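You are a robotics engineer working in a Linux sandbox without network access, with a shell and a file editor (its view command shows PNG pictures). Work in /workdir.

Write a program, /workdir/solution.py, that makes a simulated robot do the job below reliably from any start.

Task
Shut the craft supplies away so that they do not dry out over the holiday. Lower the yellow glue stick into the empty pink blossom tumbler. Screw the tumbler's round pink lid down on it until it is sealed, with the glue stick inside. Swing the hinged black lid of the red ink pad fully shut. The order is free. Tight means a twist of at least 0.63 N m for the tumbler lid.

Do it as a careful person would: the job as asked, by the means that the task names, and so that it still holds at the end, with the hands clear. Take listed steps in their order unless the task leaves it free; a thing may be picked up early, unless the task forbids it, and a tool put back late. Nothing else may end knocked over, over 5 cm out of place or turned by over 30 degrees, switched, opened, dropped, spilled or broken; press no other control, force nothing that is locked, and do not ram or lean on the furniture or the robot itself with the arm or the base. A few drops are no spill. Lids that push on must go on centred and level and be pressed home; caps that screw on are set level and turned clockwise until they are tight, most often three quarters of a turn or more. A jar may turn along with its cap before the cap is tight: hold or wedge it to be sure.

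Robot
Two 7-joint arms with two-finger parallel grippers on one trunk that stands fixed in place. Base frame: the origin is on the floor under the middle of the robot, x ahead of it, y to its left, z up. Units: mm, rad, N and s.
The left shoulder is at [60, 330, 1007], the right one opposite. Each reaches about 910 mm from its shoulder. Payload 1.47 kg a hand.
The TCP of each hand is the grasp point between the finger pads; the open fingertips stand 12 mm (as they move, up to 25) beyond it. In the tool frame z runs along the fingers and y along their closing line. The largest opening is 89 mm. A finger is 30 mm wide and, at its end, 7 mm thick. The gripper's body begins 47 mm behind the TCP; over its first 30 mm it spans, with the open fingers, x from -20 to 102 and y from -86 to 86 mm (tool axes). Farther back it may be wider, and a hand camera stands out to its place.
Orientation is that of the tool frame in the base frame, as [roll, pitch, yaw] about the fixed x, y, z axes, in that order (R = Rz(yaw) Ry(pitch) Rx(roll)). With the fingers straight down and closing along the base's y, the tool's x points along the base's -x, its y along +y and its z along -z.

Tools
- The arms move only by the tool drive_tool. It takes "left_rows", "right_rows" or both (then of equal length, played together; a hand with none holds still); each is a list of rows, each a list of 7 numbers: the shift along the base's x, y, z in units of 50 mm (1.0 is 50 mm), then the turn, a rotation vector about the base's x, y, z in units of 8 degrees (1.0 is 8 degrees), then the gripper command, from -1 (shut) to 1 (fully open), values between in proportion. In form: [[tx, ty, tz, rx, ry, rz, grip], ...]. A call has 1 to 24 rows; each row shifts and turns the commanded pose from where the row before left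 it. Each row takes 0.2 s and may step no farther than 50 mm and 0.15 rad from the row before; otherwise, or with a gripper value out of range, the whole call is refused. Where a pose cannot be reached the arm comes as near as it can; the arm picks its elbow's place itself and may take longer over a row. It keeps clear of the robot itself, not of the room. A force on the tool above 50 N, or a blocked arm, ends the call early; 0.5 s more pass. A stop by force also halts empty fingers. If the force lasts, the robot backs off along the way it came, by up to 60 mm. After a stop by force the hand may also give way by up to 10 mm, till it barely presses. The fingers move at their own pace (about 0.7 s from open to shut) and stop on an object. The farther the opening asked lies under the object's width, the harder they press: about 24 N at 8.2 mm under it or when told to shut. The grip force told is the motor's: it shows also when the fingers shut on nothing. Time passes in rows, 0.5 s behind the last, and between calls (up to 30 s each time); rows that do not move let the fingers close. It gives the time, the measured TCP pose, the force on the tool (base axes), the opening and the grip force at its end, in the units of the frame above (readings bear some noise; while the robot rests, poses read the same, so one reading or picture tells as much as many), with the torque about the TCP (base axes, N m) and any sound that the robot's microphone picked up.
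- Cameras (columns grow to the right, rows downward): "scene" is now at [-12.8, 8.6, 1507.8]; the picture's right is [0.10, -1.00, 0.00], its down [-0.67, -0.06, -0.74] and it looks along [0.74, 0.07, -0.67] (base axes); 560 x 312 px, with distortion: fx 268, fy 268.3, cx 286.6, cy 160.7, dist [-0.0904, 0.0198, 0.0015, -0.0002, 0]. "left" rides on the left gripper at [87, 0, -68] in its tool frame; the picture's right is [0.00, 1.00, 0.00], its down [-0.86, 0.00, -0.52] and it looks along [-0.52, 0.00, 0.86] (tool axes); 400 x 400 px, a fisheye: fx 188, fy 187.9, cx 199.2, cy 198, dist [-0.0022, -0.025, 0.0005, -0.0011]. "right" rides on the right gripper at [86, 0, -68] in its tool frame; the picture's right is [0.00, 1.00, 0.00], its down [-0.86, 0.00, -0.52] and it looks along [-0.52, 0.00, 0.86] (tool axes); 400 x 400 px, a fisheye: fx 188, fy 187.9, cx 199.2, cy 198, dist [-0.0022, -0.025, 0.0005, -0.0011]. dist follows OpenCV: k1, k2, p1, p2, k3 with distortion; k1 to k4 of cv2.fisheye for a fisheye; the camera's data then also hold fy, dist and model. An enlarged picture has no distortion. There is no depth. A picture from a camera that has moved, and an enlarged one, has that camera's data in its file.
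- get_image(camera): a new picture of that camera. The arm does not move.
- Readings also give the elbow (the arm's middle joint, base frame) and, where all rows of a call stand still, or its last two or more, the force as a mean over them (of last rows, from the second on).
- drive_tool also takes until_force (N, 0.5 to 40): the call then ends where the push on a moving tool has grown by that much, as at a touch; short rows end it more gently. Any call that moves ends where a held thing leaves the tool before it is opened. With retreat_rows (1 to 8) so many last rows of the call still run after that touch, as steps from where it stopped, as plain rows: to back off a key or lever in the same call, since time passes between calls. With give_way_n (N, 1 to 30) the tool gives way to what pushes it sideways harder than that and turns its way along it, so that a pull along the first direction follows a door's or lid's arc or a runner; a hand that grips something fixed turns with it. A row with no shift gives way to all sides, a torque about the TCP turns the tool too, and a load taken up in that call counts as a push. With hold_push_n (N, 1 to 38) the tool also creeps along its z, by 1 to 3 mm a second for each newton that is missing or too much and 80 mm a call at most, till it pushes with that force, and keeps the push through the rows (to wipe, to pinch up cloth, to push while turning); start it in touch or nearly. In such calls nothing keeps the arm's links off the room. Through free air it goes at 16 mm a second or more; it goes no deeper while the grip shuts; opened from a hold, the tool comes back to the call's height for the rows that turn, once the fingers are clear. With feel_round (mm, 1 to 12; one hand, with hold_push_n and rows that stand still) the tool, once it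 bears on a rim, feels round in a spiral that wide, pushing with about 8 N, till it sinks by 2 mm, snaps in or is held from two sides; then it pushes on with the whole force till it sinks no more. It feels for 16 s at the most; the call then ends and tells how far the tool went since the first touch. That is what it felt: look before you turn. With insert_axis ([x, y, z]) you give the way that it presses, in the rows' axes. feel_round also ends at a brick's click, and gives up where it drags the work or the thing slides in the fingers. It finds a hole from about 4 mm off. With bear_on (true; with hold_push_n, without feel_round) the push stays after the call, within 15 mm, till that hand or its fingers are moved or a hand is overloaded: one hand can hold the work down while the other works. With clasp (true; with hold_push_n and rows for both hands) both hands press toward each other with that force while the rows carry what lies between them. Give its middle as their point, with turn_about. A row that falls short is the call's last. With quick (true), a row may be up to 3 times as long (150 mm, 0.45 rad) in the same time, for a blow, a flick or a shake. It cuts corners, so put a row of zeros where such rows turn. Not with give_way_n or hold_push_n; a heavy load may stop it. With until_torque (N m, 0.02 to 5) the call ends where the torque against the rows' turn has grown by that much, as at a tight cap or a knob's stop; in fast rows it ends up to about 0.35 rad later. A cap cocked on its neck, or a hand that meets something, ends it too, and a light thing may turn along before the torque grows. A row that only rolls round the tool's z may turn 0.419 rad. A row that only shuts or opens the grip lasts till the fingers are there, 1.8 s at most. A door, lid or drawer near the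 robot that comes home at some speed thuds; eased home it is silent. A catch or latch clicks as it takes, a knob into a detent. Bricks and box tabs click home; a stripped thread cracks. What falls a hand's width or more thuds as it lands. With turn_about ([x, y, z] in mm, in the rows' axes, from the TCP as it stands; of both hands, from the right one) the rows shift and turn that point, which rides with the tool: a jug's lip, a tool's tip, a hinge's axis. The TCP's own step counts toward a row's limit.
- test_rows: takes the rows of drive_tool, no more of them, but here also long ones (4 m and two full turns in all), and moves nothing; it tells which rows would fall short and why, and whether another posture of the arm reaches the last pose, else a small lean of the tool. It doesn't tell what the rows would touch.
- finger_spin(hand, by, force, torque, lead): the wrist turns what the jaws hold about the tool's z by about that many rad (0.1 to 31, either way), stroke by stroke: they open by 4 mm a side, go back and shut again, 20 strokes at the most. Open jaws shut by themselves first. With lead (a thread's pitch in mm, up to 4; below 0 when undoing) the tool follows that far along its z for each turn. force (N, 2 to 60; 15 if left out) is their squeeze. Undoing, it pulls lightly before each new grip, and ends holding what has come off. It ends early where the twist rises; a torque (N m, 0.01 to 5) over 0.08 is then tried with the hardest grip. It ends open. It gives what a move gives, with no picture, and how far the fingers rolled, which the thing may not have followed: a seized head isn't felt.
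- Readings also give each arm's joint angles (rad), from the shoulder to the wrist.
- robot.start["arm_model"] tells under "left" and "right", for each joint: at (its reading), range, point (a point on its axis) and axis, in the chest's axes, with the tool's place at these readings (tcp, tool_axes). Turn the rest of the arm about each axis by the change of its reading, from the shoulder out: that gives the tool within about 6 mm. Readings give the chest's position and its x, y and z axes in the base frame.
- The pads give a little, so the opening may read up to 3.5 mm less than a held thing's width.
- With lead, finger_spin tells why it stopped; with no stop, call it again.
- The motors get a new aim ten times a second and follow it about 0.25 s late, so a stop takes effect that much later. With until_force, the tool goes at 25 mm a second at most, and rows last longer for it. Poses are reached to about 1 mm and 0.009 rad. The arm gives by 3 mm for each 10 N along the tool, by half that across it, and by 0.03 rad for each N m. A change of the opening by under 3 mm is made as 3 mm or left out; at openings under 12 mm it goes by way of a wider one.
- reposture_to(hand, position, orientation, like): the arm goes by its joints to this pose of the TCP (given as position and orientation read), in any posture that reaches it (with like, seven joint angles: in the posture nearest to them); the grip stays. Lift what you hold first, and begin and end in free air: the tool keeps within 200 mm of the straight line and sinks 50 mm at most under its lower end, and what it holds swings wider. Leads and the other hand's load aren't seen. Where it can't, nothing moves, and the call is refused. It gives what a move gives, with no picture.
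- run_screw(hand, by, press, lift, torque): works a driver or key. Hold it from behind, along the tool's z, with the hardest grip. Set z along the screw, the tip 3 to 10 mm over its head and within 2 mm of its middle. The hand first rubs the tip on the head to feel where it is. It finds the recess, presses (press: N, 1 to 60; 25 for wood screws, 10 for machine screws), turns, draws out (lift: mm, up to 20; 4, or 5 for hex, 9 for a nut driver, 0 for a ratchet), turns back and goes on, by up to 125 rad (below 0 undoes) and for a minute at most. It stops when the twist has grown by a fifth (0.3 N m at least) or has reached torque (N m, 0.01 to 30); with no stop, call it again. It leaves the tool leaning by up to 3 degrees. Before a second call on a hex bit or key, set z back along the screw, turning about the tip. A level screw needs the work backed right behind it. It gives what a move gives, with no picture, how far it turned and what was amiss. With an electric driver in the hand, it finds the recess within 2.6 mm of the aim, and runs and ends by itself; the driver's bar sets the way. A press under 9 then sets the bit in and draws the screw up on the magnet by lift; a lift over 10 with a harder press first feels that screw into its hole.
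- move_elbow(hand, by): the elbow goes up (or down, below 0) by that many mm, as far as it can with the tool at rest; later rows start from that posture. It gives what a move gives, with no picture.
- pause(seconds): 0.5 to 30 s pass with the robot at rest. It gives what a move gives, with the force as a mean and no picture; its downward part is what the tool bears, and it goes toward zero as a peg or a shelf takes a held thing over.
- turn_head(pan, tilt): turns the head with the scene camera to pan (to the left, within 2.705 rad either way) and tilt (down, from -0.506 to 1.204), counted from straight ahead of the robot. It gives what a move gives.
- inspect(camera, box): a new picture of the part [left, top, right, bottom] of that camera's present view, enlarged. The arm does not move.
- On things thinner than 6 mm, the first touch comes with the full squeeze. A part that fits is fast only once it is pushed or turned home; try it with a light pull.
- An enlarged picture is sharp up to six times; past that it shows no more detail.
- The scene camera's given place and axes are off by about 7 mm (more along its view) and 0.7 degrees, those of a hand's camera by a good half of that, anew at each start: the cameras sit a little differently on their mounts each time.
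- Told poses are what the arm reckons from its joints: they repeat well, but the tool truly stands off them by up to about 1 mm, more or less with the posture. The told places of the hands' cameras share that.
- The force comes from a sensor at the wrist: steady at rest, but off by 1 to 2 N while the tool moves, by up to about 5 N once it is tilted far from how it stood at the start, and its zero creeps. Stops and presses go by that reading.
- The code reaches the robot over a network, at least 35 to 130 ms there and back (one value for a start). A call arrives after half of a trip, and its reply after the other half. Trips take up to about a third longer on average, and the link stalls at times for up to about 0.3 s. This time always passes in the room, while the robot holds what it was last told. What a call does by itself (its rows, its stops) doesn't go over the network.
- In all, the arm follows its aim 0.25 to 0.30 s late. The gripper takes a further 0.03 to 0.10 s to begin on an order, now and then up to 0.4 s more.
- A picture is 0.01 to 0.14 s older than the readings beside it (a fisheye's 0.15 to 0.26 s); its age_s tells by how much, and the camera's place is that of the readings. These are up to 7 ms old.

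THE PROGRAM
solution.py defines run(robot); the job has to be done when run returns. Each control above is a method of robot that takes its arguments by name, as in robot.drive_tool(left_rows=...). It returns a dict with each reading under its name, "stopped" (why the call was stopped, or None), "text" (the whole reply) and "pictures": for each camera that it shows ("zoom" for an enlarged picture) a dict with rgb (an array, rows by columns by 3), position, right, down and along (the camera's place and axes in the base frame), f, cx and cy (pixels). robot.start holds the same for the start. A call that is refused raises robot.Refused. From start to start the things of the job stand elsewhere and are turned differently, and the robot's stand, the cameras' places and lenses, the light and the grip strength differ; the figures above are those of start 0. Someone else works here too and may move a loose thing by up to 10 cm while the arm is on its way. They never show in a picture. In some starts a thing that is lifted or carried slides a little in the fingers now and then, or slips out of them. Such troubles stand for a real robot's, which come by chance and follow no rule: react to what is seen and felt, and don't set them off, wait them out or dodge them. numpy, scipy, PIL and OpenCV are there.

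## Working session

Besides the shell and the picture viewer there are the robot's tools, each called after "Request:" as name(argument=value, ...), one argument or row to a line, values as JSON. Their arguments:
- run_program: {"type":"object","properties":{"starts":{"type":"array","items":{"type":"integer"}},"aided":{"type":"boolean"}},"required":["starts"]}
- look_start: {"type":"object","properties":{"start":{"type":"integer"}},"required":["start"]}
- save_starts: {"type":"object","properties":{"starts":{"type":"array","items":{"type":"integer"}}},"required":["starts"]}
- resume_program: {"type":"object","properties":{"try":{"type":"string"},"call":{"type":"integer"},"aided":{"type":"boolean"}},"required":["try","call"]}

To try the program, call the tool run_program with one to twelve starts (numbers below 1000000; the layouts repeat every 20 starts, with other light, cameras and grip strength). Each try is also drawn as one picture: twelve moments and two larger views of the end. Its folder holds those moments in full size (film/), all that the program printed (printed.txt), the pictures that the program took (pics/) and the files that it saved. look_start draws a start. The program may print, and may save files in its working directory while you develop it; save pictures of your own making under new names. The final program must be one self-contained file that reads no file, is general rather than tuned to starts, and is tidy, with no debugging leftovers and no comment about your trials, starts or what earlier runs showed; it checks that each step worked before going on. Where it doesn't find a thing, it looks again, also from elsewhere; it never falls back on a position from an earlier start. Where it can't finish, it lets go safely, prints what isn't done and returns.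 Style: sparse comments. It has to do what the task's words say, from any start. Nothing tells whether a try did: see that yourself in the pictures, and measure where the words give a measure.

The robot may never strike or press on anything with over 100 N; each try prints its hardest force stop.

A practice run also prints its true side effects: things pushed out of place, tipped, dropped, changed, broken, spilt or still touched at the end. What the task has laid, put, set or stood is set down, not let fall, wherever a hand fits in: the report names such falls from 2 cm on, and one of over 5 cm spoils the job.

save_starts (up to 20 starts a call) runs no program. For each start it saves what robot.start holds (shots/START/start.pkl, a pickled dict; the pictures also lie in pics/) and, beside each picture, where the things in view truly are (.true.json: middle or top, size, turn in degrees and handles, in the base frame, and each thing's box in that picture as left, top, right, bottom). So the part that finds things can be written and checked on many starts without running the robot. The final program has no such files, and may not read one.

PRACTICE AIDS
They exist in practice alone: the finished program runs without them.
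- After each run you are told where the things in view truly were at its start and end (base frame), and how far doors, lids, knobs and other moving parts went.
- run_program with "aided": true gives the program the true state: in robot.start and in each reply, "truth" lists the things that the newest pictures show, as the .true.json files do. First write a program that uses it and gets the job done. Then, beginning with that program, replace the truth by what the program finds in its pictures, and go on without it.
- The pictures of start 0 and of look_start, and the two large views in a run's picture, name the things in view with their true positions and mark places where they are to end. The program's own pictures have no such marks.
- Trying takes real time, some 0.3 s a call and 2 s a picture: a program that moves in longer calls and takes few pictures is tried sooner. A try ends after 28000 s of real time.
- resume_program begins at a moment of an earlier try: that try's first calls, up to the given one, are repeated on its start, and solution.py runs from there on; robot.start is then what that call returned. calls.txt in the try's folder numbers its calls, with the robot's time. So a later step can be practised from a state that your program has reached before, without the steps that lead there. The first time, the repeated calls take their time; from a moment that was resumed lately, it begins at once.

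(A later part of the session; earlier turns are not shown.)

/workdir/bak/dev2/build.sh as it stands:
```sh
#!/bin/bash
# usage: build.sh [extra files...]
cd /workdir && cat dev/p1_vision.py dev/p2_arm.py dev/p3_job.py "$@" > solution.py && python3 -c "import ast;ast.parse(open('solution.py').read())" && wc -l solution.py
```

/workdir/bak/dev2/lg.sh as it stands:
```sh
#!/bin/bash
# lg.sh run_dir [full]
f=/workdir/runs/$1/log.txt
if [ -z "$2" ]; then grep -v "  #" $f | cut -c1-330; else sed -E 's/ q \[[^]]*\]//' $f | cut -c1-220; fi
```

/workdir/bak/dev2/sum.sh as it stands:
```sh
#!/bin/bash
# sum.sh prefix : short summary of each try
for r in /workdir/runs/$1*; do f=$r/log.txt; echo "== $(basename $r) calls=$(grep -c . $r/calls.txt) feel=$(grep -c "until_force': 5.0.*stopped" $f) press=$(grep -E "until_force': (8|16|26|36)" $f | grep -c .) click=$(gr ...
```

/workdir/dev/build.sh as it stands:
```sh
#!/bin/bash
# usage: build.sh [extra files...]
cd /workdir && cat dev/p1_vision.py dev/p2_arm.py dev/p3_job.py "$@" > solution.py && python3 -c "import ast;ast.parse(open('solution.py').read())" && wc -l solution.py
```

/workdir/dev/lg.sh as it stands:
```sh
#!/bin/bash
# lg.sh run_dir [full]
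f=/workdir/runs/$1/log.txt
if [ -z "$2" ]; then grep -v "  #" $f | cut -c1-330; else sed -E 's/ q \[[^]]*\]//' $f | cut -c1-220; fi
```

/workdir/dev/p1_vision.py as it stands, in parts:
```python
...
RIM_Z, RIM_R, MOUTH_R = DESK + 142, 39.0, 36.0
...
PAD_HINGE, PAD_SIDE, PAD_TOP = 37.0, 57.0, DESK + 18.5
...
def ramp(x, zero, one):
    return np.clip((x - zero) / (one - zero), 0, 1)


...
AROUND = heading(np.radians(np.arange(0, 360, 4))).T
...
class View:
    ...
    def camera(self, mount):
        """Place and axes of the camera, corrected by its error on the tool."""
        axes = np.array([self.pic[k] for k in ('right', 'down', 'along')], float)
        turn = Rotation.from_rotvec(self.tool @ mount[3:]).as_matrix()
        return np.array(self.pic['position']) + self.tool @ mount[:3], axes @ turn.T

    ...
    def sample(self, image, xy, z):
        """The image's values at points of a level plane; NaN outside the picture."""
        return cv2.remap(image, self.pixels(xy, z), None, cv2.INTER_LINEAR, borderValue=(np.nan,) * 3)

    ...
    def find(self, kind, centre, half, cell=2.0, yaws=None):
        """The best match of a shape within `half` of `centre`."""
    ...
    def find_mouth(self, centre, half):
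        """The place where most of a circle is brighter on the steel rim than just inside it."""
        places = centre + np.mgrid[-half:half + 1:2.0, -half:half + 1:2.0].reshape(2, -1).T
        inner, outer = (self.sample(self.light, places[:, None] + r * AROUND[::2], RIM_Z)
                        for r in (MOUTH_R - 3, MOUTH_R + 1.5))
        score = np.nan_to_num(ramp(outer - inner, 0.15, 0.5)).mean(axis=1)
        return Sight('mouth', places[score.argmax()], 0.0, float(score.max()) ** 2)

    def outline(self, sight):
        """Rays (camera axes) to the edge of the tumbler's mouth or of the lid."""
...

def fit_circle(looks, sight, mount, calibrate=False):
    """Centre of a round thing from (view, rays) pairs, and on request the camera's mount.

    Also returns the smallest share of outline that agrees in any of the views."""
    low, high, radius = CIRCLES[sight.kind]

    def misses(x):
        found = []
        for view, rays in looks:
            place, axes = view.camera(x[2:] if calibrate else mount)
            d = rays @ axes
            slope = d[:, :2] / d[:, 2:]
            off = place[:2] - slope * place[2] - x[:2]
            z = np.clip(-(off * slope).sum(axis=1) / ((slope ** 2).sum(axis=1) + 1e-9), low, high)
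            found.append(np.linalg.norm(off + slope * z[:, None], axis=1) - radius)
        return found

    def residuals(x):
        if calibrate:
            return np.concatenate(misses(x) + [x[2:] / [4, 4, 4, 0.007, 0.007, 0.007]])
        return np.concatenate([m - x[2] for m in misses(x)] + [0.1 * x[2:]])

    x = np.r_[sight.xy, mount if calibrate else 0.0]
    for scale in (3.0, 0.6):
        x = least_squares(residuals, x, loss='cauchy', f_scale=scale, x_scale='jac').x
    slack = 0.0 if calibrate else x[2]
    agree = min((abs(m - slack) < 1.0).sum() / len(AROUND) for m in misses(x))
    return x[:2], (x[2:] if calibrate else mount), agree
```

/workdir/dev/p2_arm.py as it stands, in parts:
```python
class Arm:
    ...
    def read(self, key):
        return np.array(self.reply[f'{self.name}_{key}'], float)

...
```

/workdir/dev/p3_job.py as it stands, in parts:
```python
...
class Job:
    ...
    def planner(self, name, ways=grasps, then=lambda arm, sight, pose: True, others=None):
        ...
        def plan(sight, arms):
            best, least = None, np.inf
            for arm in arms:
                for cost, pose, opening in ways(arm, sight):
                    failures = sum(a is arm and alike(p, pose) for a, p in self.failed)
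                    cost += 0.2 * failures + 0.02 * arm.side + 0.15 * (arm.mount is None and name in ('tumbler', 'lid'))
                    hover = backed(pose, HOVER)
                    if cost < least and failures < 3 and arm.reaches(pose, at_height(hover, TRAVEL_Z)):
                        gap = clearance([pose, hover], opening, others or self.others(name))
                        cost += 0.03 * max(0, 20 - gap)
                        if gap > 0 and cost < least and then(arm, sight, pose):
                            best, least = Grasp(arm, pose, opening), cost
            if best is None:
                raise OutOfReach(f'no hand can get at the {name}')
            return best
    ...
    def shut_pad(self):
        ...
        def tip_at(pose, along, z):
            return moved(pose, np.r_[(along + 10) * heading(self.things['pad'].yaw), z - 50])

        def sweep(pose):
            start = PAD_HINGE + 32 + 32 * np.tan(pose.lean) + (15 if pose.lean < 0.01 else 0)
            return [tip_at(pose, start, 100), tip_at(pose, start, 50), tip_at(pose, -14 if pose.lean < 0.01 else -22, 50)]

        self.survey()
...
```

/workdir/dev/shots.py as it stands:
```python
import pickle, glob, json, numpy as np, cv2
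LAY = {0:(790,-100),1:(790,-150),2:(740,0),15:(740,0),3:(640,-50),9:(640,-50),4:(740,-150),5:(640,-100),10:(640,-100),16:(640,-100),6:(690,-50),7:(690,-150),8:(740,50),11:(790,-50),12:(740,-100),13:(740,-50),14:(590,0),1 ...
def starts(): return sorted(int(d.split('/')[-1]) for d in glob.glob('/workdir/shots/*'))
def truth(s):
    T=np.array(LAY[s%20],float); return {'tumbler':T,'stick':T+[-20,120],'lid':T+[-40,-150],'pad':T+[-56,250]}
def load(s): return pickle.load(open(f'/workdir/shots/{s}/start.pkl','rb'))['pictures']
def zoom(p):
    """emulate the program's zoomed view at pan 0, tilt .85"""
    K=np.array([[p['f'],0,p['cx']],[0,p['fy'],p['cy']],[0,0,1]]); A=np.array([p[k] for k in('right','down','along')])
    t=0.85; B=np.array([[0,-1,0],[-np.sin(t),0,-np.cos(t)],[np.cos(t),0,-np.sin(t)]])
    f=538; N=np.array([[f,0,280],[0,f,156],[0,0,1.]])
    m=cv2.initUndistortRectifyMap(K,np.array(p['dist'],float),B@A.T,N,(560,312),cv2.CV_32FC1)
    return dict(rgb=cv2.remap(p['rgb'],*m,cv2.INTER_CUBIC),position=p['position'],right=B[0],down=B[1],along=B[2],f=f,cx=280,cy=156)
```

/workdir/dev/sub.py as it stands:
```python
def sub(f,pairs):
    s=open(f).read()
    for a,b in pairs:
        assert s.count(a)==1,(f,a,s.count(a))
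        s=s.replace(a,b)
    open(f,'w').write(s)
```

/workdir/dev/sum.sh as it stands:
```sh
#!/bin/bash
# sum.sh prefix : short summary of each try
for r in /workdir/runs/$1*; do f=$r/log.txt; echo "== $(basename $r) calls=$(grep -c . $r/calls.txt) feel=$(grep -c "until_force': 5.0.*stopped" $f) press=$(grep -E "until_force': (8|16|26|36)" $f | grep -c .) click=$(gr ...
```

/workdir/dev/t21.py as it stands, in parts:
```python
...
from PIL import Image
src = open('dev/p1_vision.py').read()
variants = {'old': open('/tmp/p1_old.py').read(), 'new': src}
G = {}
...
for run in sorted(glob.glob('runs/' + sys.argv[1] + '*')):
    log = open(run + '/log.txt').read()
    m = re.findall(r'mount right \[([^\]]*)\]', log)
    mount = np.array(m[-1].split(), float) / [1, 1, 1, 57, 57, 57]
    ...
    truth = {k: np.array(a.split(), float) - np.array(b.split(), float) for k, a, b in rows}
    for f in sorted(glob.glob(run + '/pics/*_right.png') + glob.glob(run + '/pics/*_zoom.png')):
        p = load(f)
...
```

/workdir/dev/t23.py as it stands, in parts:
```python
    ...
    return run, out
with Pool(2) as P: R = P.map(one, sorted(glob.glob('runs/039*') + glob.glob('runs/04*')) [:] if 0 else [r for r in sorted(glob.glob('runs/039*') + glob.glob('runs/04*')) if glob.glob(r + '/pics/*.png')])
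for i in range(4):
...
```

```bash
cd /workdir; cp dev/p1_vision.py /tmp/p1_old.py; python3 - <<'E'
import sys; sys.path.insert(0,'dev')
from sub import sub
sub('dev/p1_vision.py', [
("""        inner, outer = (self.sample(self.light, places[:, None] + r * AROUND[::2], RIM_Z)
                        for r in (MOUTH_R - 3, MOUTH_R + 1.5))
        score = np.nan_to_num(ramp(outer - inner, 0.15, 0.5)).mean(axis=1)
""", """        light = np.array([self.sample(self.light, places[:, None] + r * AROUND[::2], RIM_Z)
                          for r in MOUTH_R + np.linspace(-5.25, 3.75, 5)])
        score = np.nan_to_num(ramp(light[2:] - light[:-2], 0.15, 0.5)).mean(axis=2).max(axis=0)
""")])
E
cat > dev/t24.py <<'E'
import sys, re, json, glob, time, numpy as np, cv2
from PIL import Image
from multiprocessing import Pool
cv2.setNumThreads(1)
G = {}
for k, f in (('old', '/tmp/p1_old.py'), ('new', 'dev/p1_vision.py')):
    g = {}; exec(open(f).read(), g); G[k] = g
def load(f):
    p = json.load(open(f[:-3] + 'json')); p['rgb'] = np.array(Image.open(f).convert('RGB')); return p
def tool_of(p):
    C = np.array([[0, 1, 0], [-0.86, 0, -0.52], [-0.52, 0, 0.86]]); C /= np.linalg.norm(C, axis=1)[:, None]
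    return np.array([p['right'], p['down'], p['along']]).T @ C
def one(run):
    log = open(run + '/log.txt').read()
    mount = np.array(re.findall(r'mount right \[([^\]]*)\]', log)[-1].split(), float) / [1, 1, 1, 57, 57, 57]
    xy = np.array(re.findall(r'look right close tumbler \[([^\]]*)\]', log)[-1].split(), float)
    fs = [f for f in sorted(glob.glob(run + '/pics/*_right.png'))[1:] if np.linalg.norm(np.array(json.load(open(f[:-3] + 'json'))['position'][:2]) - xy) < 110]
    out = []
    for f in fs:
        p = load(f); v = G['new']['View'](p, tool_of(p), mount)
        capped = v.find('cap', xy, 20).score > 0.6
        real = v.find('mouth', xy, 6).score > 0.6
        if not capped and not real: continue
        for dz in ([0] if capped else [-14, 0, 14]):
            row = []
            for k, g in G.items():
                v = g['View'](p, tool_of(p), mount + [0, 0, dz, 0, 0, 0]); t = time.process_time()
                s = v.find('mouth', xy, 110 if capped or dz == 0 else 40); t = time.process_time() - t
                row += [s.score, np.linalg.norm(s.xy - xy), g['fit_circle']([(v, v.outline(s))], s, v.mount)[2] if s.score > 0.15 else 0, t]
            out.append(('capped' if capped else dz, row))
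    return out
with Pool(2) as P: R = sum(P.map(one, [r for r in sorted(glob.glob('runs/039*') + glob.glob('runs/04*')) if glob.glob(r + '/pics/*.png')]), [])
np.set_printoptions(suppress=True, linewidth=150)
for tag in (-14, 0, 14, 'capped'):
    A = np.array([r for t, r in R if t == tag]); print(tag, len(A), 'score dist agree time (old, new)')
    for q in (0, 50, 100): print('  ', q, np.percentile(A, q, axis=0).round(2))
E
python3 dev/t24.py
```

```text
-14 70 score dist agree time (old, new)
   0 [0.17 2.   0.63 0.   0.27 0.   0.18 0.01]
   50 [0.28 8.6  0.9  0.01 0.82 7.21 0.91 0.01]
   100 [ 0.63 17.2   1.    0.01  1.   10.2   1.    0.02]
0 70 score dist agree time (old, new)
   0 [0.68 0.   0.78 0.05 0.68 0.   0.78 0.12]
   50 [1.   0.   0.94 0.06 1.   0.   0.94 0.16]
   100 [1.   4.   1.   0.11 1.   4.   1.   0.19]
14 70 score dist agree time (old, new)
   0 [0.14 2.83 0.   0.   0.39 0.   0.22 0.01]
   50 [ 0.31 12.17  0.92  0.01  0.91  8.    0.95  0.01]
   100 [ 0.42 16.12  1.    0.01  1.   11.31  1.    0.02]
capped 31 score dist agree time (old, new)
   0 [ 0.08 52.5   0.    0.05  0.08 52.5   0.    0.14]
   50 [  0.16 106.28   0.24   0.06   0.22 105.     0.27   0.16]
   100 [  0.33 110.72   0.44   0.1    0.37 110.63   0.44   0.17]
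```

```bash
cd /workdir; dev/build.sh; python3 -m pyflakes solution.py 2>&1 | head; awk 'length>118 {print FILENAME": "FNR": "length}' dev/p*.py; python3 - <<'E'
import ast, re, collections
src=open('/workdir/solution.py').read(); t=ast.parse(src)
names=set()
for n in ast.walk(t):
    if isinstance(n,(ast.FunctionDef,ast.ClassDef)): names.add(n.name)
    if isinstance(n,ast.Name) and isinstance(n.ctx,ast.Store): names.add(n.id)
    if isinstance(n,ast.Attribute) and isinstance(n.ctx,ast.Store): names.add(n.attr)
    if isinstance(n,ast.alias): names.add(n.asname or n.name)
    if isinstance(n,ast.arg): names.add(n.arg)
print([n for n in names if len(re.findall(r'\b'+n+r'\b',src))<2])
for f in ast.walk(t):
    if isinstance(f,ast.FunctionDef):
        st={n.id for n in ast.walk(f) if isinstance(n,ast.Name) and isinstance(n.ctx,ast.Store)}|{a.arg for a in f.args.args}
        ld={n.id for n in ast.walk(f) if isinstance(n,ast.Name) and isinstance(n.ctx,ast.Load)}
        if st-ld-{'_','self'}: print(f.name,st-ld-{'_','self'})
E
sed -n 280,306p dev/p3_job.py; grep -n "#" solution.py
```

```text
1064 solution.py
python3.13: No module named pyflakes
dev/p3_job.py: 236: 120
dev/p3_job.py: 421: 122
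['run']
        thing = self.things[name]
        radius, top = BULK[thing.kind]
        grid = np.moveaxis(np.mgrid[300:960:5.0, -450:450:5.0], 0, -1)
        bare = self.scene.colour('wood', grid, DESK)
        hidden = (thing.xy - self.scene.place[:2]) * (top - DESK) / (self.scene.place[2] - top)
        bare[off_way(grid, thing.xy, thing.xy + hidden) < radius + 20] = 1
        # The desk's front shows below its edge, so the patch reaches further towards the robot.
        side = int(radius + 10) // 5
        bare = cv2.blur(bare, (2 * side + 1, 2 * side + 11), anchor=(side, side + 10))
        grid, bare = grid[::3, ::3], bare[::3, ::3]
        cost = np.linalg.norm(grid - thing.xy, axis=-1) + 10 * misfit(grid) + 4000 * np.maximum(0.98 - bare, 0)
        free = bare > 0.9
        for other in self.others(name):
            if BULK[other.kind][1] > DESK + SKIM[name] - 5:
                room = min(radius + BULK[other.kind][0] + 15, np.linalg.norm(other.xy - thing.xy))
                short = np.maximum(room - off_way(other.xy, thing.xy, grid), 0)
                cost, free = cost + 30 * short, free & (short < 12)
        return [thing._replace(xy=xy) for xy in grid[free][cost[free].argsort()]]

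    def awkward(self, name, arm, xy, spare):
        """By how many mm a thing at xy is too far, too near or too crowded for an arm to work on."""
        bounds = [(arm.distance(xy), *SPANS[name])]
        if name == 'tumbler':
            bounds.append((self.left.distance(xy), 540, 830))
        room = 95 if name == 'lid' else 75
        bounds += [(np.linalg.norm(t.xy - xy, axis=-1), BULK[t.kind][0] + room, np.inf) for t in self.others(name)]
        return sum(np.maximum(np.maximum(low - d, d - high) + spare, 0) for d, low, high in bounds)
22:# yaw: where the hand camera points; lean: fingertips tipped that way; roll: about the fingers.
94:# A level slice of a shape: its colours ('-' for none of them), its height over the desk,
95:# its points, the share of them that makes a full match, and what no match at all counts.
129:# Lowest level, highest level and radius of the cylinder that makes each round outline.
152:        # Overexposed pink shows only by its slight lack of green.
462:# What a hand holds: where it was seen, and the pose and opening that it was taken with.
468:# How near to a shoulder and how far from it each thing is handled well.
470:# How high each thing is carried to another place on the desk.
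524:        # Jaws that come at a slant turn the stick as they shut.
575:    # Seeing
632:        # From above, the cap of a lying stick also passes for a standing one.
685:    # Handling
744:        # The desk's front shows below its edge, so the patch reaches further towards the robot.
866:    # The ink pad
903:    # The glue stick
935:            # The hand turns nearer to the shoulder.
953:    # The lid
974:        # Shutting centres the lid between the fingers, but not along their width.
```

```bash
cd /workdir; python3 - <<'E'
import sys; sys.path.insert(0,'dev')
from sub import sub
sub('dev/p3_job.py', [
("""                    cost += 0.2 * failures + 0.02 * arm.side + 0.15 * (arm.mount is None and name in ('tumbler', 'lid'))
""", """                    uncalibrated = arm.mount is None and name in ('tumbler', 'lid')
                    cost += 0.2 * failures + 0.02 * arm.side + 0.15 * uncalibrated
"""),
("""            start = PAD_HINGE + 32 + 32 * np.tan(pose.lean) + (15 if pose.lean < 0.01 else 0)
            return [tip_at(pose, start, 100), tip_at(pose, start, 50), tip_at(pose, -14 if pose.lean < 0.01 else -22, 50)]
""", """            start, end = (47, -14) if pose.lean < 0.01 else (32 + 32 * np.tan(pose.lean), -22)
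            return [tip_at(pose, PAD_HINGE + start, z) for z in (100, 50)] + [tip_at(pose, end, 50)]
""")])
E
mkdir -p bak/dev5; cp dev/p*.py bak/dev5/; dev/build.sh dev/trace.py; python3 - <<'E'
import sys; sys.path.insert(0,'/workdir/dev')
from shots import *
R=[]
for s in starts():
    P=load(s); a=P['scene']['rgb'][150:].astype(float); b=P['right']['rgb'][60:260,80:320].astype(float)
    R.append((s,a.mean(),b.mean(),np.log(a[...,0].mean()/a[...,2].mean()),np.log(b[...,0].mean()/b[...,2].mean())))
R=np.array(R)
for c,n in ((1,'scene lum'),(2,'right lum'),(3,'scene warm'),(4,'right warm')):
    o=R[R[:,c].argsort()]; print(n,[(int(r[0]),round(r[c],2)) for r in o[:3]],[(int(r[0]),round(r[c],2)) for r in o[-3:]])
E
```

```text
1119 solution.py
scene lum [(1011, np.float64(64.08)), (1035, np.float64(66.67)), (1023, np.float64(82.85))] [(1071, np.float64(139.46)), (1121, np.float64(142.48)), (1057, np.float64(158.16))]
right lum [(1014, np.float64(68.64)), (1072, np.float64(74.95)), (1035, np.float64(75.49))] [(1113, np.float64(138.41)), (1036, np.float64(139.19)), (1057, np.float64(144.41))]
scene warm [(1109, np.float64(-0.07)), (1013, np.float64(-0.04)), (1026, np.float64(-0.03))] [(1057, np.float64(0.41)), (1082, np.float64(0.44)), (1138, np.float64(0.47))]
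right warm [(11, np.float64(0.23)), (1085, np.float64(0.26)), (1041, np.float64(0.26))] [(1000, np.float64(0.63)), (5, np.float64(0.64)), (1110, np.float64(0.67))]
```

Request:
run_program(
  starts=[311,1057,1011,1035,1109,1036,1014,1138,1110,1121],
  aided=true,
)

```text
start 311: the program ran to its end; ended at 327 s after 183 calls; force stops 0; side effects: none; picture: runs/041_start311/film.png
truly, at the start (base frame, mm): glue stick middle [770.0, 70.0, 788.0], turned -90.0 degrees; tumbler top [790.0, -50.0, 744.0], turned -90.0 degrees; blossom tumbler middle [790.0, -50.0, 811.0], turned -90.0 degrees; ink pad lid middle [784.0, 200.0, 784.0], turned to 100.6 degrees (shut 0.0, open 180.0)
truly, at the end (base frame, mm): glue stick middle [658.0, -57.0, 792.0], turned -137.0 degrees; tumbler top [659.0, -61.0, 744.0], turned -92.0 degrees; blossom tumbler middle [659.0, -61.0, 811.0], turned -92.0 degrees; ink pad lid middle [735.0, 199.0, 755.0], turned to -0.0 degrees (shut 0.0, open 180.0); tumbler lid middle [659.0, -61.0, 880.0], turned -81.0 degrees; ink pad middle [736.0, 199.0, 747.0], turned -90.0 degrees
truly, parts that move: ink pad lid turns from 0 (shut) to 180 (open) degrees: 100.6 at the start, -0 to 100.6 on the way, -0 at the end; left desk drawer slides from 0 (shut) to 330 (open) mm: 0 at the start, 0 to 0 on the way, 0 at the end; brown gel pen tip slides from 0 (shut) to 4 (open) mm: -0 at the start, -0 to -0 on the way, -0 at the end; brown gel pen clip turns from 0 (shut) to 12 (open) degrees: -0 at the start, -0 to -0 on the way, -0 at the end
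stow_stick: stopped in row 10 (left hand): the held thing left the tool
The lid took 339 degrees and 0.86 N m.
All done.

start 1057: the program ran to its end; ended at 323 s after 173 calls; force stops 0; side effects: none; picture: runs/041_start1057/film.png
truly, at the start (base frame, mm): glue stick middle [670.0, 120.0, 788.0], turned -90.0 degrees; tumbler top [690.0, 0.0, 744.0], turned -90.0 degrees; blossom tumbler middle [690.0, 0.0, 811.0], turned -90.0 degrees; ink pad lid middle [684.0, 250.0, 784.0], turned to 100.6 degrees (shut 0.0, open 180.0)
truly, at the end (base frame, mm): glue stick middle [673.0, -70.0, 792.0], turned -114.0 degrees; tumbler top [664.0, -62.0, 744.0], turned -92.0 degrees; blossom tumbler middle [664.0, -62.0, 811.0], turned -92.0 degrees; ink pad lid middle [635.0, 250.0, 755.0], turned to -0.0 degrees (shut 0.0, open 180.0); ink pad middle [636.0, 250.0, 747.0], turned -90.0 degrees; tumbler lid middle [664.0, -62.0, 880.0], turned -78.0 degrees; lilac puffy sticker middle [815.0, 308.0, 741.0], turned -90.0 degrees; rose puffy sticker middle [845.0, 332.0, 741.0], turned -90.0 degrees; raised right page middle [905.0, -477.0, 786.0], its own corners [[793.0, -433.0, 753.0], [814.0, -558.0, 802.0], [1016.0, -527.0, 802.0], [998.0, -401.0, 753.0]], 96% lying open; sticker sheet middle [850.0, 320.0, 740.0], turned -90.0 degrees; brown gel pen tip middle [821.0, -246.0, 746.0], slid to -0.0 (shut 0.0, open 4.0); blossom notebook middle [884.0, -346.0, 747.0], turned -81.0 degrees; pale puffy sticker middle [875.0, 308.0, 741.0], turned -90.0 degrees; pale pink highlighter cap middle [844.0, -229.0, 745.0], turned -82.0 degrees; rose highlighter cap middle [841.0, -214.0, 746.0], turned -83.0 degrees; red felt pen cap middle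 [877.0, -686.0, 861.0], turned 78.0 degrees
truly, parts that move: ink pad lid turns from 0 (shut) to 180 (open) degrees: 100.6 at the start, -0 to 100.6 on the way, -0 at the end; left desk drawer slides from 0 (shut) to 330 (open) mm: 0 at the start, 0 to 0 on the way, 0 at the end; kitchen scale tare button slides from 0 (shut) to 2 (open) mm: -0 at the start, -0 to -0 on the way, -0 at the end; brown gel pen tip slides from 0 (shut) to 4 (open) mm: -0 at the start, -0 to -0 on the way, -0 at the end; brown gel pen clip turns from 0 (shut) to 12 (open) degrees: -0 at the start, -0 to -0 on the way, -0 at the end; blue wave pen clip turns from 0 (shut) to 12 (open) degrees: -0 at the start, -0 to -0 on the way, -0 at the end
stow_stick: the tumbler is not where it was seen
The lid took 340 degrees and 0.88 N m.
All done.

start 1011: the program ran to its end; ended at 330 s after 187 calls; force stops 0; side effects: none; picture: runs/041_start1011/film.png
truly, at the start (base frame, mm): glue stick middle [770.0, 70.0, 788.0], turned -90.0 degrees; tumbler top [790.0, -50.0, 744.0], turned -90.0 degrees; blossom tumbler middle [790.0, -50.0, 811.0], turned -90.0 degrees; ink pad lid middle [784.0, 200.0, 784.0], turned to 100.6 degrees (shut 0.0, open 180.0)
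truly, at the end (base frame, mm): glue stick middle [682.0, -113.0, 792.0], turned -134.0 degrees; tumbler top [678.0, -107.0, 744.0], turned -92.0 degrees; blossom tumbler middle [678.0, -107.0, 811.0], turned -92.0 degrees; ink pad lid middle [736.0, 200.0, 755.0], turned to -0.0 degrees (shut 0.0, open 180.0); tumbler lid middle [678.0, -107.0, 880.0], turned -91.0 degrees; ink pad middle [737.0, 200.0, 747.0], turned -90.0 degrees
truly, parts that move: ink pad lid turns from 0 (shut) to 180 (open) degrees: 100.6 at the start, -0 to 100.6 on the way, -0 at the end; left desk drawer slides from 0 (shut) to 330 (open) mm: 0 at the start, 0 to 0 on the way, 0 at the end; brown gel pen tip slides from 0 (shut) to 4 (open) mm: -0 at the start, -0 to -0 on the way, -0 at the end; brown gel pen clip turns from 0 (shut) to 12 (open) degrees: -0 at the start, -0 to -0 on the way, -0 at the end
stow_stick: the views of the tumbler disagree
stow_stick: the tumbler is not where it was seen
stow_stick: the stick is not where it was seen
The lid took 339 degrees and 0.85 N m.
All done.

start 1035: the program ran to its end; ended at 283 s after 163 calls; force stops 0; side effects: none; picture: runs/041_start1035/film.png
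truly, at the start (base frame, mm): glue stick middle [720.0, 120.0, 788.0], turned -90.0 degrees; tumbler top [740.0, 0.0, 744.0], turned -90.0 degrees; blossom tumbler middle [740.0, 0.0, 811.0], turned -90.0 degrees; ink pad lid middle [734.0, 250.0, 784.0], turned to 100.6 degrees (shut 0.0, open 180.0)
truly, at the end (base frame, mm): glue stick middle [625.0, 1.0, 792.0], turned -108.0 degrees; tumbler top [629.0, -2.0, 744.0], turned -90.0 degrees; blossom tumbler middle [629.0, -2.0, 811.0], turned -90.0 degrees; ink pad lid middle [685.0, 250.0, 755.0], turned to -0.0 degrees (shut 0.0, open 180.0); ink pad middle [686.0, 250.0, 747.0], turned -90.0 degrees; lilac puffy sticker middle [865.0, 308.0, 741.0], turned -90.0 degrees; rose puffy sticker middle [895.0, 332.0, 741.0], turned -90.0 degrees; tumbler lid middle [629.0, -2.0, 880.0], turned -79.0 degrees; brown gel pen tip middle [871.0, -246.0, 746.0], slid to -0.0 (shut 0.0, open 4.0); sticker sheet middle [900.0, 320.0, 740.0], turned -90.0 degrees
truly, parts that move: ink pad lid turns from 0 (shut) to 180 (open) degrees: 100.6 at the start, -0 to 100.6 on the way, -0 at the end; left desk drawer slides from 0 (shut) to 330 (open) mm: 0 at the start, 0 to 0 on the way, 0 at the end; brown gel pen tip slides from 0 (shut) to 4 (open) mm: -0 at the start, -0 to -0 on the way, -0 at the end; brown gel pen clip turns from 0 (shut) to 12 (open) degrees: -0 at the start, -0 to -0 on the way, -0 at the end
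stow_stick: the tumbler is not where it was seen
The lid took 339 degrees and 0.86 N m.
All done.

start 1109: the program ran to its end; ended at 231 s after 120 calls; force stops 0; side effects: none; picture: runs/041_start1109/film.png
truly, at the start (base frame, mm): glue stick middle [620.0, 70.0, 788.0], turned -90.0 degrees; blossom tumbler middle [640.0, -50.0, 811.0], turned -90.0 degrees; ink pad lid middle [634.0, 200.0, 784.0], turned to 100.6 degrees (shut 0.0, open 180.0)
truly, at the end (base frame, mm): glue stick middle [646.0, -55.0, 792.0], turned -101.0 degrees; tumbler top [640.0, -50.0, 744.0], turned -92.0 degrees; blossom tumbler middle [640.0, -50.0, 811.0], turned -92.0 degrees; ink pad lid middle [585.0, 200.0, 755.0], turned to -0.0 degrees (shut 0.0, open 180.0); brown gel pen tip middle [771.0, -296.0, 746.0], slid to -0.0 (shut 0.0, open 4.0); ink pad middle [586.0, 200.0, 747.0], turned -90.0 degrees; pale pink highlighter cap middle [794.0, -279.0, 745.0], turned -82.0 degrees; lilac puffy sticker middle [765.0, 258.0, 741.0], turned -90.0 degrees; raised right page middle [855.0, -527.0, 786.0], its own corners [[742.0, -483.0, 753.0], [764.0, -608.0, 802.0], [966.0, -577.0, 802.0], [948.0, -451.0, 753.0]], 96% lying open; blossom notebook middle [834.0, -396.0, 747.0], turned -81.0 degrees; rose highlighter cap middle [791.0, -264.0, 746.0], turned -83.0 degrees; rose puffy sticker middle [795.0, 282.0, 741.0], turned -90.0 degrees; tumbler lid middle [640.0, -50.0, 880.0], turned -78.0 degrees; coral felt pen cap middle [795.0, -245.0, 746.0], turned -87.0 degrees; blue wave pen middle [828.0, -299.0, 745.0], turned -84.0 degrees; sticker sheet middle [800.0, 270.0, 740.0], turned -90.0 degrees
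truly, parts that move: ink pad lid turns from 0 (shut) to 180 (open) degrees: 100.6 at the start, -0 to 100.6 on the way, -0 at the end; notebook cover turns from 0 (shut) to 180 (open) degrees: 180 at the start, 180 to 180 on the way, 180 at the end; left desk drawer slides from 0 (shut) to 330 (open) mm: 0 at the start, 0 to 0 on the way, 0 at the end; brown gel pen tip slides from 0 (shut) to 4 (open) mm: -0 at the start, -0 to -0 on the way, -0 at the end; brown gel pen clip turns from 0 (shut) to 12 (open) degrees: -0 at the start, -0 to -0 on the way, -0 at the end
The lid took 339 degrees and 0.88 N m.
All done.

start 1036: the program ran to its end; ended at 234 s after 127 calls; force stops 0; side effects: none; picture: runs/041_start1036/film.png
truly, at the start (base frame, mm): glue stick middle [620.0, 20.0, 788.0], turned -90.0 degrees; tumbler top [640.0, -100.0, 744.0], turned -90.0 degrees; blossom tumbler middle [640.0, -100.0, 811.0], turned -90.0 degrees; ink pad lid middle [634.0, 150.0, 784.0], turned to 100.6 degrees (shut 0.0, open 180.0); tumbler lid middle [600.0, -250.0, 751.0], turned -90.0 degrees
truly, at the end (base frame, mm): glue stick middle [636.0, -98.0, 792.0], turned -121.0 degrees; tumbler top [639.0, -98.0, 744.0], turned -94.0 degrees; blossom tumbler middle [639.0, -98.0, 811.0], turned -94.0 degrees; ink pad lid middle [585.0, 150.0, 755.0], turned to -0.0 degrees (shut 0.0, open 180.0); tumbler lid middle [639.0, -98.0, 880.0], turned -83.0 degrees; brown gel pen tip middle [771.0, -346.0, 746.0], slid to -0.0 (shut 0.0, open 4.0); pale pink highlighter cap middle [794.0, -329.0, 745.0], turned -82.0 degrees; rose highlighter cap middle [791.0, -314.0, 746.0], turned -83.0 degrees; coral felt pen cap middle [795.0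, -295.0, 746.0], turned -87.0 degrees; blue wave pen middle [828.0, -349.0, 745.0], turned -84.0 degrees; blossom notebook middle [834.0, -446.0, 747.0], turned -81.0 degrees; brown gel pen middle [830.0, -337.0, 745.0], turned -81.0 degrees; raised right page middle [855.0, -577.0, 786.0], its own corners [[742.0, -533.0, 753.0], [764.0, -658.0, 802.0], [966.0, -627.0, 802.0], [948.0, -501.0, 753.0]], 96% lying open; lilac puffy sticker middle [765.0, 208.0, 741.0], turned -90.0 degrees; rose puffy sticker middle [795.0, 232.0, 741.0], turned -90.0 degrees; ink pad middle [586.0, 150.0, 747.0], turned -90.0 degrees
truly, parts that move: ink pad lid turns from 0 (shut) to 180 (open) degrees: 100.6 at the start, -0 to 100.6 on the way, -0 at the end; left desk drawer slides from 0 (shut) to 330 (open) mm: 0 at the start, 0 to 0 on the way, 0 at the end; brown gel pen tip slides from 0 (shut) to 4 (open) mm: -0 at the start, -0 to -0 on the way, -0 at the end; brown gel pen clip turns from 0 (shut) to 12 (open) degrees: -0 at the start, -0 to -0 on the way, -0 at the end
stow_stick: the tumbler is not where it was seen
The lid took 341 degrees and 0.84 N m.
All done.

start 1014: the program ran to its end; ended at 233 s after 130 calls; force stops 0; side effects: none; picture: runs/041_start1014/film.png
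truly, at the start (base frame, mm): glue stick middle [570.0, 120.0, 788.0], turned -90.0 degrees; tumbler top [590.0, 0.0, 744.0], turned -90.0 degrees; blossom tumbler middle [590.0, 0.0, 811.0], turned -90.0 degrees; ink pad lid middle [584.0, 250.0, 784.0], turned to 100.6 degrees (shut 0.0, open 180.0); tumbler lid middle [550.0, -150.0, 751.0], turned -90.0 degrees; ink pad middle [534.0, 250.0, 747.0], turned -90.0 degrees
truly, at the end (base frame, mm): glue stick middle [584.0, 5.0, 792.0], turned -83.0 degrees; tumbler top [589.0, 2.0, 744.0], turned -90.0 degrees; blossom tumbler middle [589.0, 2.0, 811.0], turned -90.0 degrees; ink pad lid middle [537.0, 250.0, 755.0], turned to -0.0 degrees (shut 0.0, open 180.0); raised right page middle [805.0, -477.0, 786.0], its own corners [[693.0, -433.0, 753.0], [714.0, -558.0, 802.0], [916.0, -526.0, 802.0], [898.0, -401.0, 753.0]], 96% lying open; lilac puffy sticker middle [715.0, 308.0, 741.0], turned -90.0 degrees; rose puffy sticker middle [745.0, 332.0, 741.0], turned -90.0 degrees; sticker sheet middle [750.0, 320.0, 740.0], turned -90.0 degrees; ink pad middle [538.0, 250.0, 747.0], turned -90.0 degrees; blossom notebook middle [784.0, -346.0, 747.0], turned -81.0 degrees; pale puffy sticker middle [775.0, 308.0, 741.0], turned -90.0 degrees; brown felt pen cap middle [788.0, -677.0, 861.0], turned -12.0 degrees; red felt pen cap middle [777.0, -686.0, 861.0], turned 78.0 degrees; pale pink highlighter cap middle [744.0, -229.0, 745.0], turned -82.0 degrees; notebook cover middle [806.0, -493.0, 742.0], turned to 180.0 degrees (shut 0.0, open 180.0); rose highlighter cap middle [741.0, -214.0, 746.0], turned -83.0 degrees
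truly, parts that move: ink pad lid turns from 0 (shut) to 180 (open) degrees: 100.6 at the start, -0 to 100.6 on the way, -0 at the end; notebook cover turns from 0 (shut) to 180 (open) degrees: 180 at the start, 180 to 180 on the way, 180 at the end; left desk drawer slides from 0 (shut) to 330 (open) mm: 0 at the start, 0 to 0 on the way, 0 at the end; brown gel pen tip slides from 0 (shut) to 4 (open) mm: -0 at the start, -0 to -0 on the way, -0 at the end; brown gel pen clip turns from 0 (shut) to 12 (open) degrees: -0 at the start, -0 to -0 on the way, -0 at the end
shut_pad: the pad is not where it was seen
The lid took 339 degrees and 0.86 N m.
All done.

start 1138: the program ran to its end; ended at 349 s after 194 calls; force stops 0; side effects: none; picture: runs/041_start1138/film.png
truly, at the start (base frame, mm): glue stick middle [570.0, -30.0, 788.0], turned -90.0 degrees; blossom tumbler middle [590.0, -150.0, 811.0], turned -90.0 degrees; ink pad lid middle [584.0, 100.0, 784.0], turned to 100.6 degrees (shut 0.0, open 180.0); ink pad middle [534.0, 100.0, 747.0], turned -90.0 degrees
truly, at the end (base frame, mm): glue stick middle [588.0, -154.0, 792.0], turned 34.0 degrees; blossom tumbler middle [587.0, -151.0, 811.0], turned -100.0 degrees; ink pad lid middle [535.0, 101.0, 755.0], turned to -0.0 degrees (shut 0.0, open 180.0); tumbler lid middle [587.0, -151.0, 880.0], turned -94.0 degrees; brown gel pen tip middle [721.0, -396.0, 746.0], slid to -0.0 (shut 0.0, open 4.0); rose highlighter cap middle [741.0, -364.0, 746.0], turned -83.0 degrees; pale pink highlighter cap middle [744.0, -379.0, 745.0], turned -82.0 degrees; coral felt pen cap middle [745.0, -345.0, 746.0], turned -87.0 degrees; blue wave pen middle [778.0, -399.0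, 745.0], turned -84.0 degrees; brown gel pen middle [780.0, -387.0, 745.0], turned -81.0 degrees; kitchen scale tare button middle [894.0, 430.0, 819.0], slid to -0.0 (shut 0.0, open 2.0); blossom notebook middle [784.0, -496.0, 747.0], turned -81.0 degrees; rose highlighter middle [797.0, -357.0, 745.0], turned -83.0 degrees; pale pink highlighter middle [800.0, -371.0, 745.0], turned -82.0 degrees; brown gel pen clip middle [816.0, -385.0, 748.0], turned to -0.0 degrees (shut 0.0, open 12.0); coral felt pen middle [801.0, -342.0, 745.0], turned -87.0 degrees
truly, parts that move: ink pad lid turns from 0 (shut) to 180 (open) degrees: 100.6 at the start, -0 to 100.6 on the way, -0 at the end; kitchen scale tare button slides from 0 (shut) to 2 (open) mm: -0 at the start, -0 to -0 on the way, -0 at the end; blue wave pen clip turns from 0 (shut) to 12 (open) degrees: -0 at the start, -0 to -0 on the way, -0 at the end; left desk drawer slides from 0 (shut) to 330 (open) mm: 0 at the start, 0 to 0 on the way, 0 at the end; brown gel pen tip slides from 0 (shut) to 4 (open) mm: -0 at the start, -0 to -0 on the way, -0 at the end; brown gel pen clip turns from 0 (shut) to 12 (open) degrees: -0 at the start, -0 to -0 on the way, -0 at the end
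stow_stick: stopped in row 5 (left hand): the held thing left the tool
stow_stick: room had to be made for taking the stick
The lid took 339 degrees and 0.89 N m.
All done.

start 1110: the program ran to its end; ended at 311 s after 182 calls; force stops 0; side effects: none; picture: runs/041_start1110/film.png
truly, at the start (base frame, mm): glue stick middle [620.0, 20.0, 788.0], turned -90.0 degrees; tumbler top [640.0, -100.0, 744.0], turned -90.0 degrees; blossom tumbler middle [640.0, -100.0, 811.0], turned -90.0 degrees; ink pad lid middle [634.0, 150.0, 784.0], turned to 100.6 degrees (shut 0.0, open 180.0); tumbler lid middle [600.0, -250.0, 751.0], turned -90.0 degrees; ink pad middle [584.0, 150.0, 747.0], turned -90.0 degrees
truly, at the end (base frame, mm): glue stick middle [610.0, -70.0, 792.0], turned -129.0 degrees; tumbler top [612.0, -74.0, 744.0], turned -95.0 degrees; blossom tumbler middle [612.0, -74.0, 811.0], turned -95.0 degrees; ink pad lid middle [586.0, 150.0, 755.0], turned to -0.0 degrees (shut 0.0, open 180.0); brown gel pen tip middle [771.0, -346.0, 746.0], slid to -0.0 (shut 0.0, open 4.0); tumbler lid middle [612.0, -74.0, 880.0], turned -80.0 degrees; pale pink highlighter cap middle [794.0, -329.0, 745.0], turned -82.0 degrees; rose highlighter cap middle [791.0, -314.0, 746.0], turned -83.0 degrees; coral felt pen cap middle [795.0, -295.0, 746.0], turned -87.0 degrees; blue wave pen middle [828.0, -349.0, 745.0], turned -84.0 degrees; blossom notebook middle [834.0, -446.0, 747.0], turned -81.0 degrees; brown gel pen middle [830.0, -337.0, 745.0], turned -81.0 degrees; raised right page middle [855.0, -577.0, 786.0], its own corners [[742.0, -533.0, 753.0], [764.0, -658.0, 802.0], [966.0, -627.0, 802.0], [948.0, -501.0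, 753.0]], 96% lying open; lilac puffy sticker middle [765.0, 208.0, 741.0], turned -90.0 degrees; rose puffy sticker middle [795.0, 232.0, 741.0], turned -90.0 degrees; pale pink highlighter middle [850.0, -322.0, 745.0], turned -82.0 degrees
truly, parts that move: ink pad lid turns from 0 (shut) to 180 (open) degrees: 100.6 at the start, -0 to 100.6 on the way, -0 at the end; left desk drawer slides from 0 (shut) to 330 (open) mm: 0 at the start, 0 to 0 on the way, 0 at the end; brown gel pen tip slides from 0 (shut) to 4 (open) mm: -0 at the start, -0 to -0 on the way, -0 at the end; brown gel pen clip turns from 0 (shut) to 12 (open) degrees: -0 at the start, -0 to -0 on the way, -0 at the end
stow_stick: the views of the tumbler disagree
seal: stopped in row 6 (right hand): the held thing left the tool
The lid took 339 degrees and 0.87 N m.
All done.

start 1121: the program ran to its end; ended at 248 s after 144 calls; force stops 0; side effects: none; picture: runs/041_start1121/film.png
truly, at the start (base frame, mm): glue stick middle [770.0, -30.0, 788.0], turned -90.0 degrees; tumbler top [790.0, -150.0, 744.0], turned -90.0 degrees; blossom tumbler middle [790.0, -150.0, 811.0], turned -90.0 degrees; ink pad lid middle [784.0, 100.0, 784.0], turned to 100.6 degrees (shut 0.0, open 180.0)
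truly, at the end (base frame, mm): glue stick middle [684.0, -151.0, 792.0], turned -87.0 degrees; tumbler top [690.0, -149.0, 744.0], turned -95.0 degrees; blossom tumbler middle [690.0, -149.0, 811.0], turned -95.0 degrees; ink pad lid middle [734.0, 99.0, 755.0], turned to -0.0 degrees (shut 0.0, open 180.0); tumbler lid middle [690.0, -149.0, 880.0], turned -83.0 degrees
truly, parts that move: ink pad lid turns from 0 (shut) to 180 (open) degrees: 100.6 at the start, -0 to 100.6 on the way, -0 at the end; left desk drawer slides from 0 (shut) to 330 (open) mm: 0 at the start, 0 to 0 on the way, 0 at the end; kitchen scale tare button slides from 0 (shut) to 2 (open) mm: -0 at the start, -0 to -0 on the way, -0 at the end; brown gel pen tip slides from 0 (shut) to 4 (open) mm: -0 at the start, -0 to -0 on the way, -0 at the end; brown gel pen clip turns from 0 (shut) to 12 (open) degrees: -0 at the start, -0 to -0 on the way, -0 at the end
The lid took 339 degrees and 0.86 N m.
All done.
```

```bash
cd /workdir; for r in 041_start1011 041_start1110 040_start306 040_start312; do echo == $r; dev/lg.sh $r | grep -B3 -A1 "disagree" | cut -c1-110; done; echo; dev/lg.sh 041_start1110 | grep -B1 -A8 "left the tool" | cut -c1-300; dev/sum.sh 041 | grep ==; python3 - <<'E'
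import re,glob,numpy as np
for pat in ('close tumbler','close capped tumbler','close lid','close stick'):
    E=[];
    for f in glob.glob('/workdir/runs/04[01]*/log.txt'):
        L=open(f).read().split('\n')
        for i,l in enumerate(L):
            if pat in l and 'grasp' in L[i+1] and (m:=re.search(r'err=\[([^\]]*)\]',l)): E.append(np.linalg.norm(np.array(m[1].split(),float)))
    print(pat,len(E),np.percentile(E,[50,90,100]).round(1))
E
```

```text
== 041_start1011
  40.5    fit mouth score 1.00 agree 1.00 [789.9 -46.1]
  40.5 look right high tumbler [789.9 -46.1] s=0.91 err=[-0.1  3.9]
  49.4    fit mouth score 0.06 agree 0.02 [790.7 -70.6]
  49.4 PRINT stow_stick: the views of the tumbler disagree
  54.7 survey tumbler [712.   4.] s=0.59 err=[-20.  16.] | stick [768.  76.] s=0.79 err=[-2.  6.] | lid [ 752.
== 041_start1110
  38.8    fit mouth score 1.00 agree 0.86 [ 640.6 -101.7]
  38.8 look right high tumbler [ 640.6 -101.7] s=0.86 err=[ 0.6 -1.7]
  46.6    fit mouth score 0.06 agree 0.02 [637.7 -97.8]
  46.6 PRINT stow_stick: the views of the tumbler disagree
  51.3 survey tumbler [612. -52.] s=0.77 err=[0. 7.] | stick [632.  28.] s=0.92 err=[12.  8.] | lid [ 608. -24
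== 040_start306
  46.0    fit mouth score 1.00 agree 0.97 [689.7 -56.4]
  46.0 look right high tumbler [689.7 -56.4] s=0.87 err=[-0.3 -6.4]
  54.1    fit mouth score 0.02 agree 0.22 [688.  -57.4]
  54.1 PRINT stow_stick: the views of the tumbler disagree
  60.5 survey tumbler [ 704. -128.] s=0.69 err=[0. 6.] | stick [676.  72.] s=0.81 err=[6. 2.] | lid [ 656. -20
== 040_start312
  39.9    fit mouth score 1.00 agree 1.00 [ 744.7 -106.1]
  39.9 look right high tumbler [ 744.7 -106.1] s=0.93 err=[ 4.7 -6.1]
  49.5    fit mouth score 0.05 agree 0.02 [ 713.8 -100.1]
  49.5 PRINT stow_stick: the views of the tumbler disagree
  55.9 survey tumbler [660. -84.] s=0.90 err=[  2. -11.] | stick [728.   8.] s=0.82 err=[  8. -12.] | lid [ 70

 141.5 grasp lid right [ 601.4 -250.2  756.7] yaw 0.15 lean 0.00 open 89
 151.1 PRINT seal: stopped in row 6 (right hand): the held thing left the tool
 157.3 survey tumbler [616. -68.] s=0.80 err=[2. 7.] | None | lid [ 604. -244.] s=0.92 err=[7. 5.] | shut pad [594. 158.] s=0.99 yaw=0 err=[8. 8.] skew [0. 0.] padlid -0.0 truelid [[597.0, -249.0, 751.0], 0] truestick [[611.0, -71.0, 792.0], 0]
 162.8    fit mouth score 1.00 agree 0.83 [615.5 -75. ]
 162.8 look right high tumbler [615.5 -75. ] s=0.80 err=[1.5 0. ]
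 164.9    fit mouth score 1.00 agree 0.89 [614.7 -75. ]
 164.9 look right close tumbler [614.7 -75. ] s=0.80 err=[0.7 0. ]
 164.9 grasp tumbler right [614.7 -75.  874. ] yaw 0.43 lean 0.00 open 89
 167.8    fit lid score 1.00 agree 1.00 [ 601.9 -247.8]
 167.8 look right high lid [ 601.9 -247.8] s=0.92 err=[4.9 1.2]
== 041_start1011 calls=187 feel=1 press=1 click=1 other=
== 041_start1014 calls=130 feel=1 press=2 click=1 other=
== 041_start1035 calls=163 feel=3 press=1 click=1 other=
== 041_start1036 calls=127 feel=1 press=1 click=1 other=
== 041_start1057 calls=173 feel=1 press=1 click=1 other=
== 041_start1109 calls=120 feel=1 press=1 click=1 other=
== 041_start1110 calls=182 feel=3 press=1 click=1 other=heard: thud stopped in row ;
== 041_start1121 calls=144 feel=1 press=1 click=1 other=
== 041_start1138 calls=194 feel=4 press=1 click=1 other=
== 041_start311 calls=183 feel=4 press=1 click=1 other=heard: thud, thud stopped in row ;
close tumbler 68 [0.6 1.4 1.9]
close capped tumbler 21 [0.6 1.7 2.8]
close lid 23 [0.9 1.4 1.8]
close stick 22 [2.  5.7 6.3]
```

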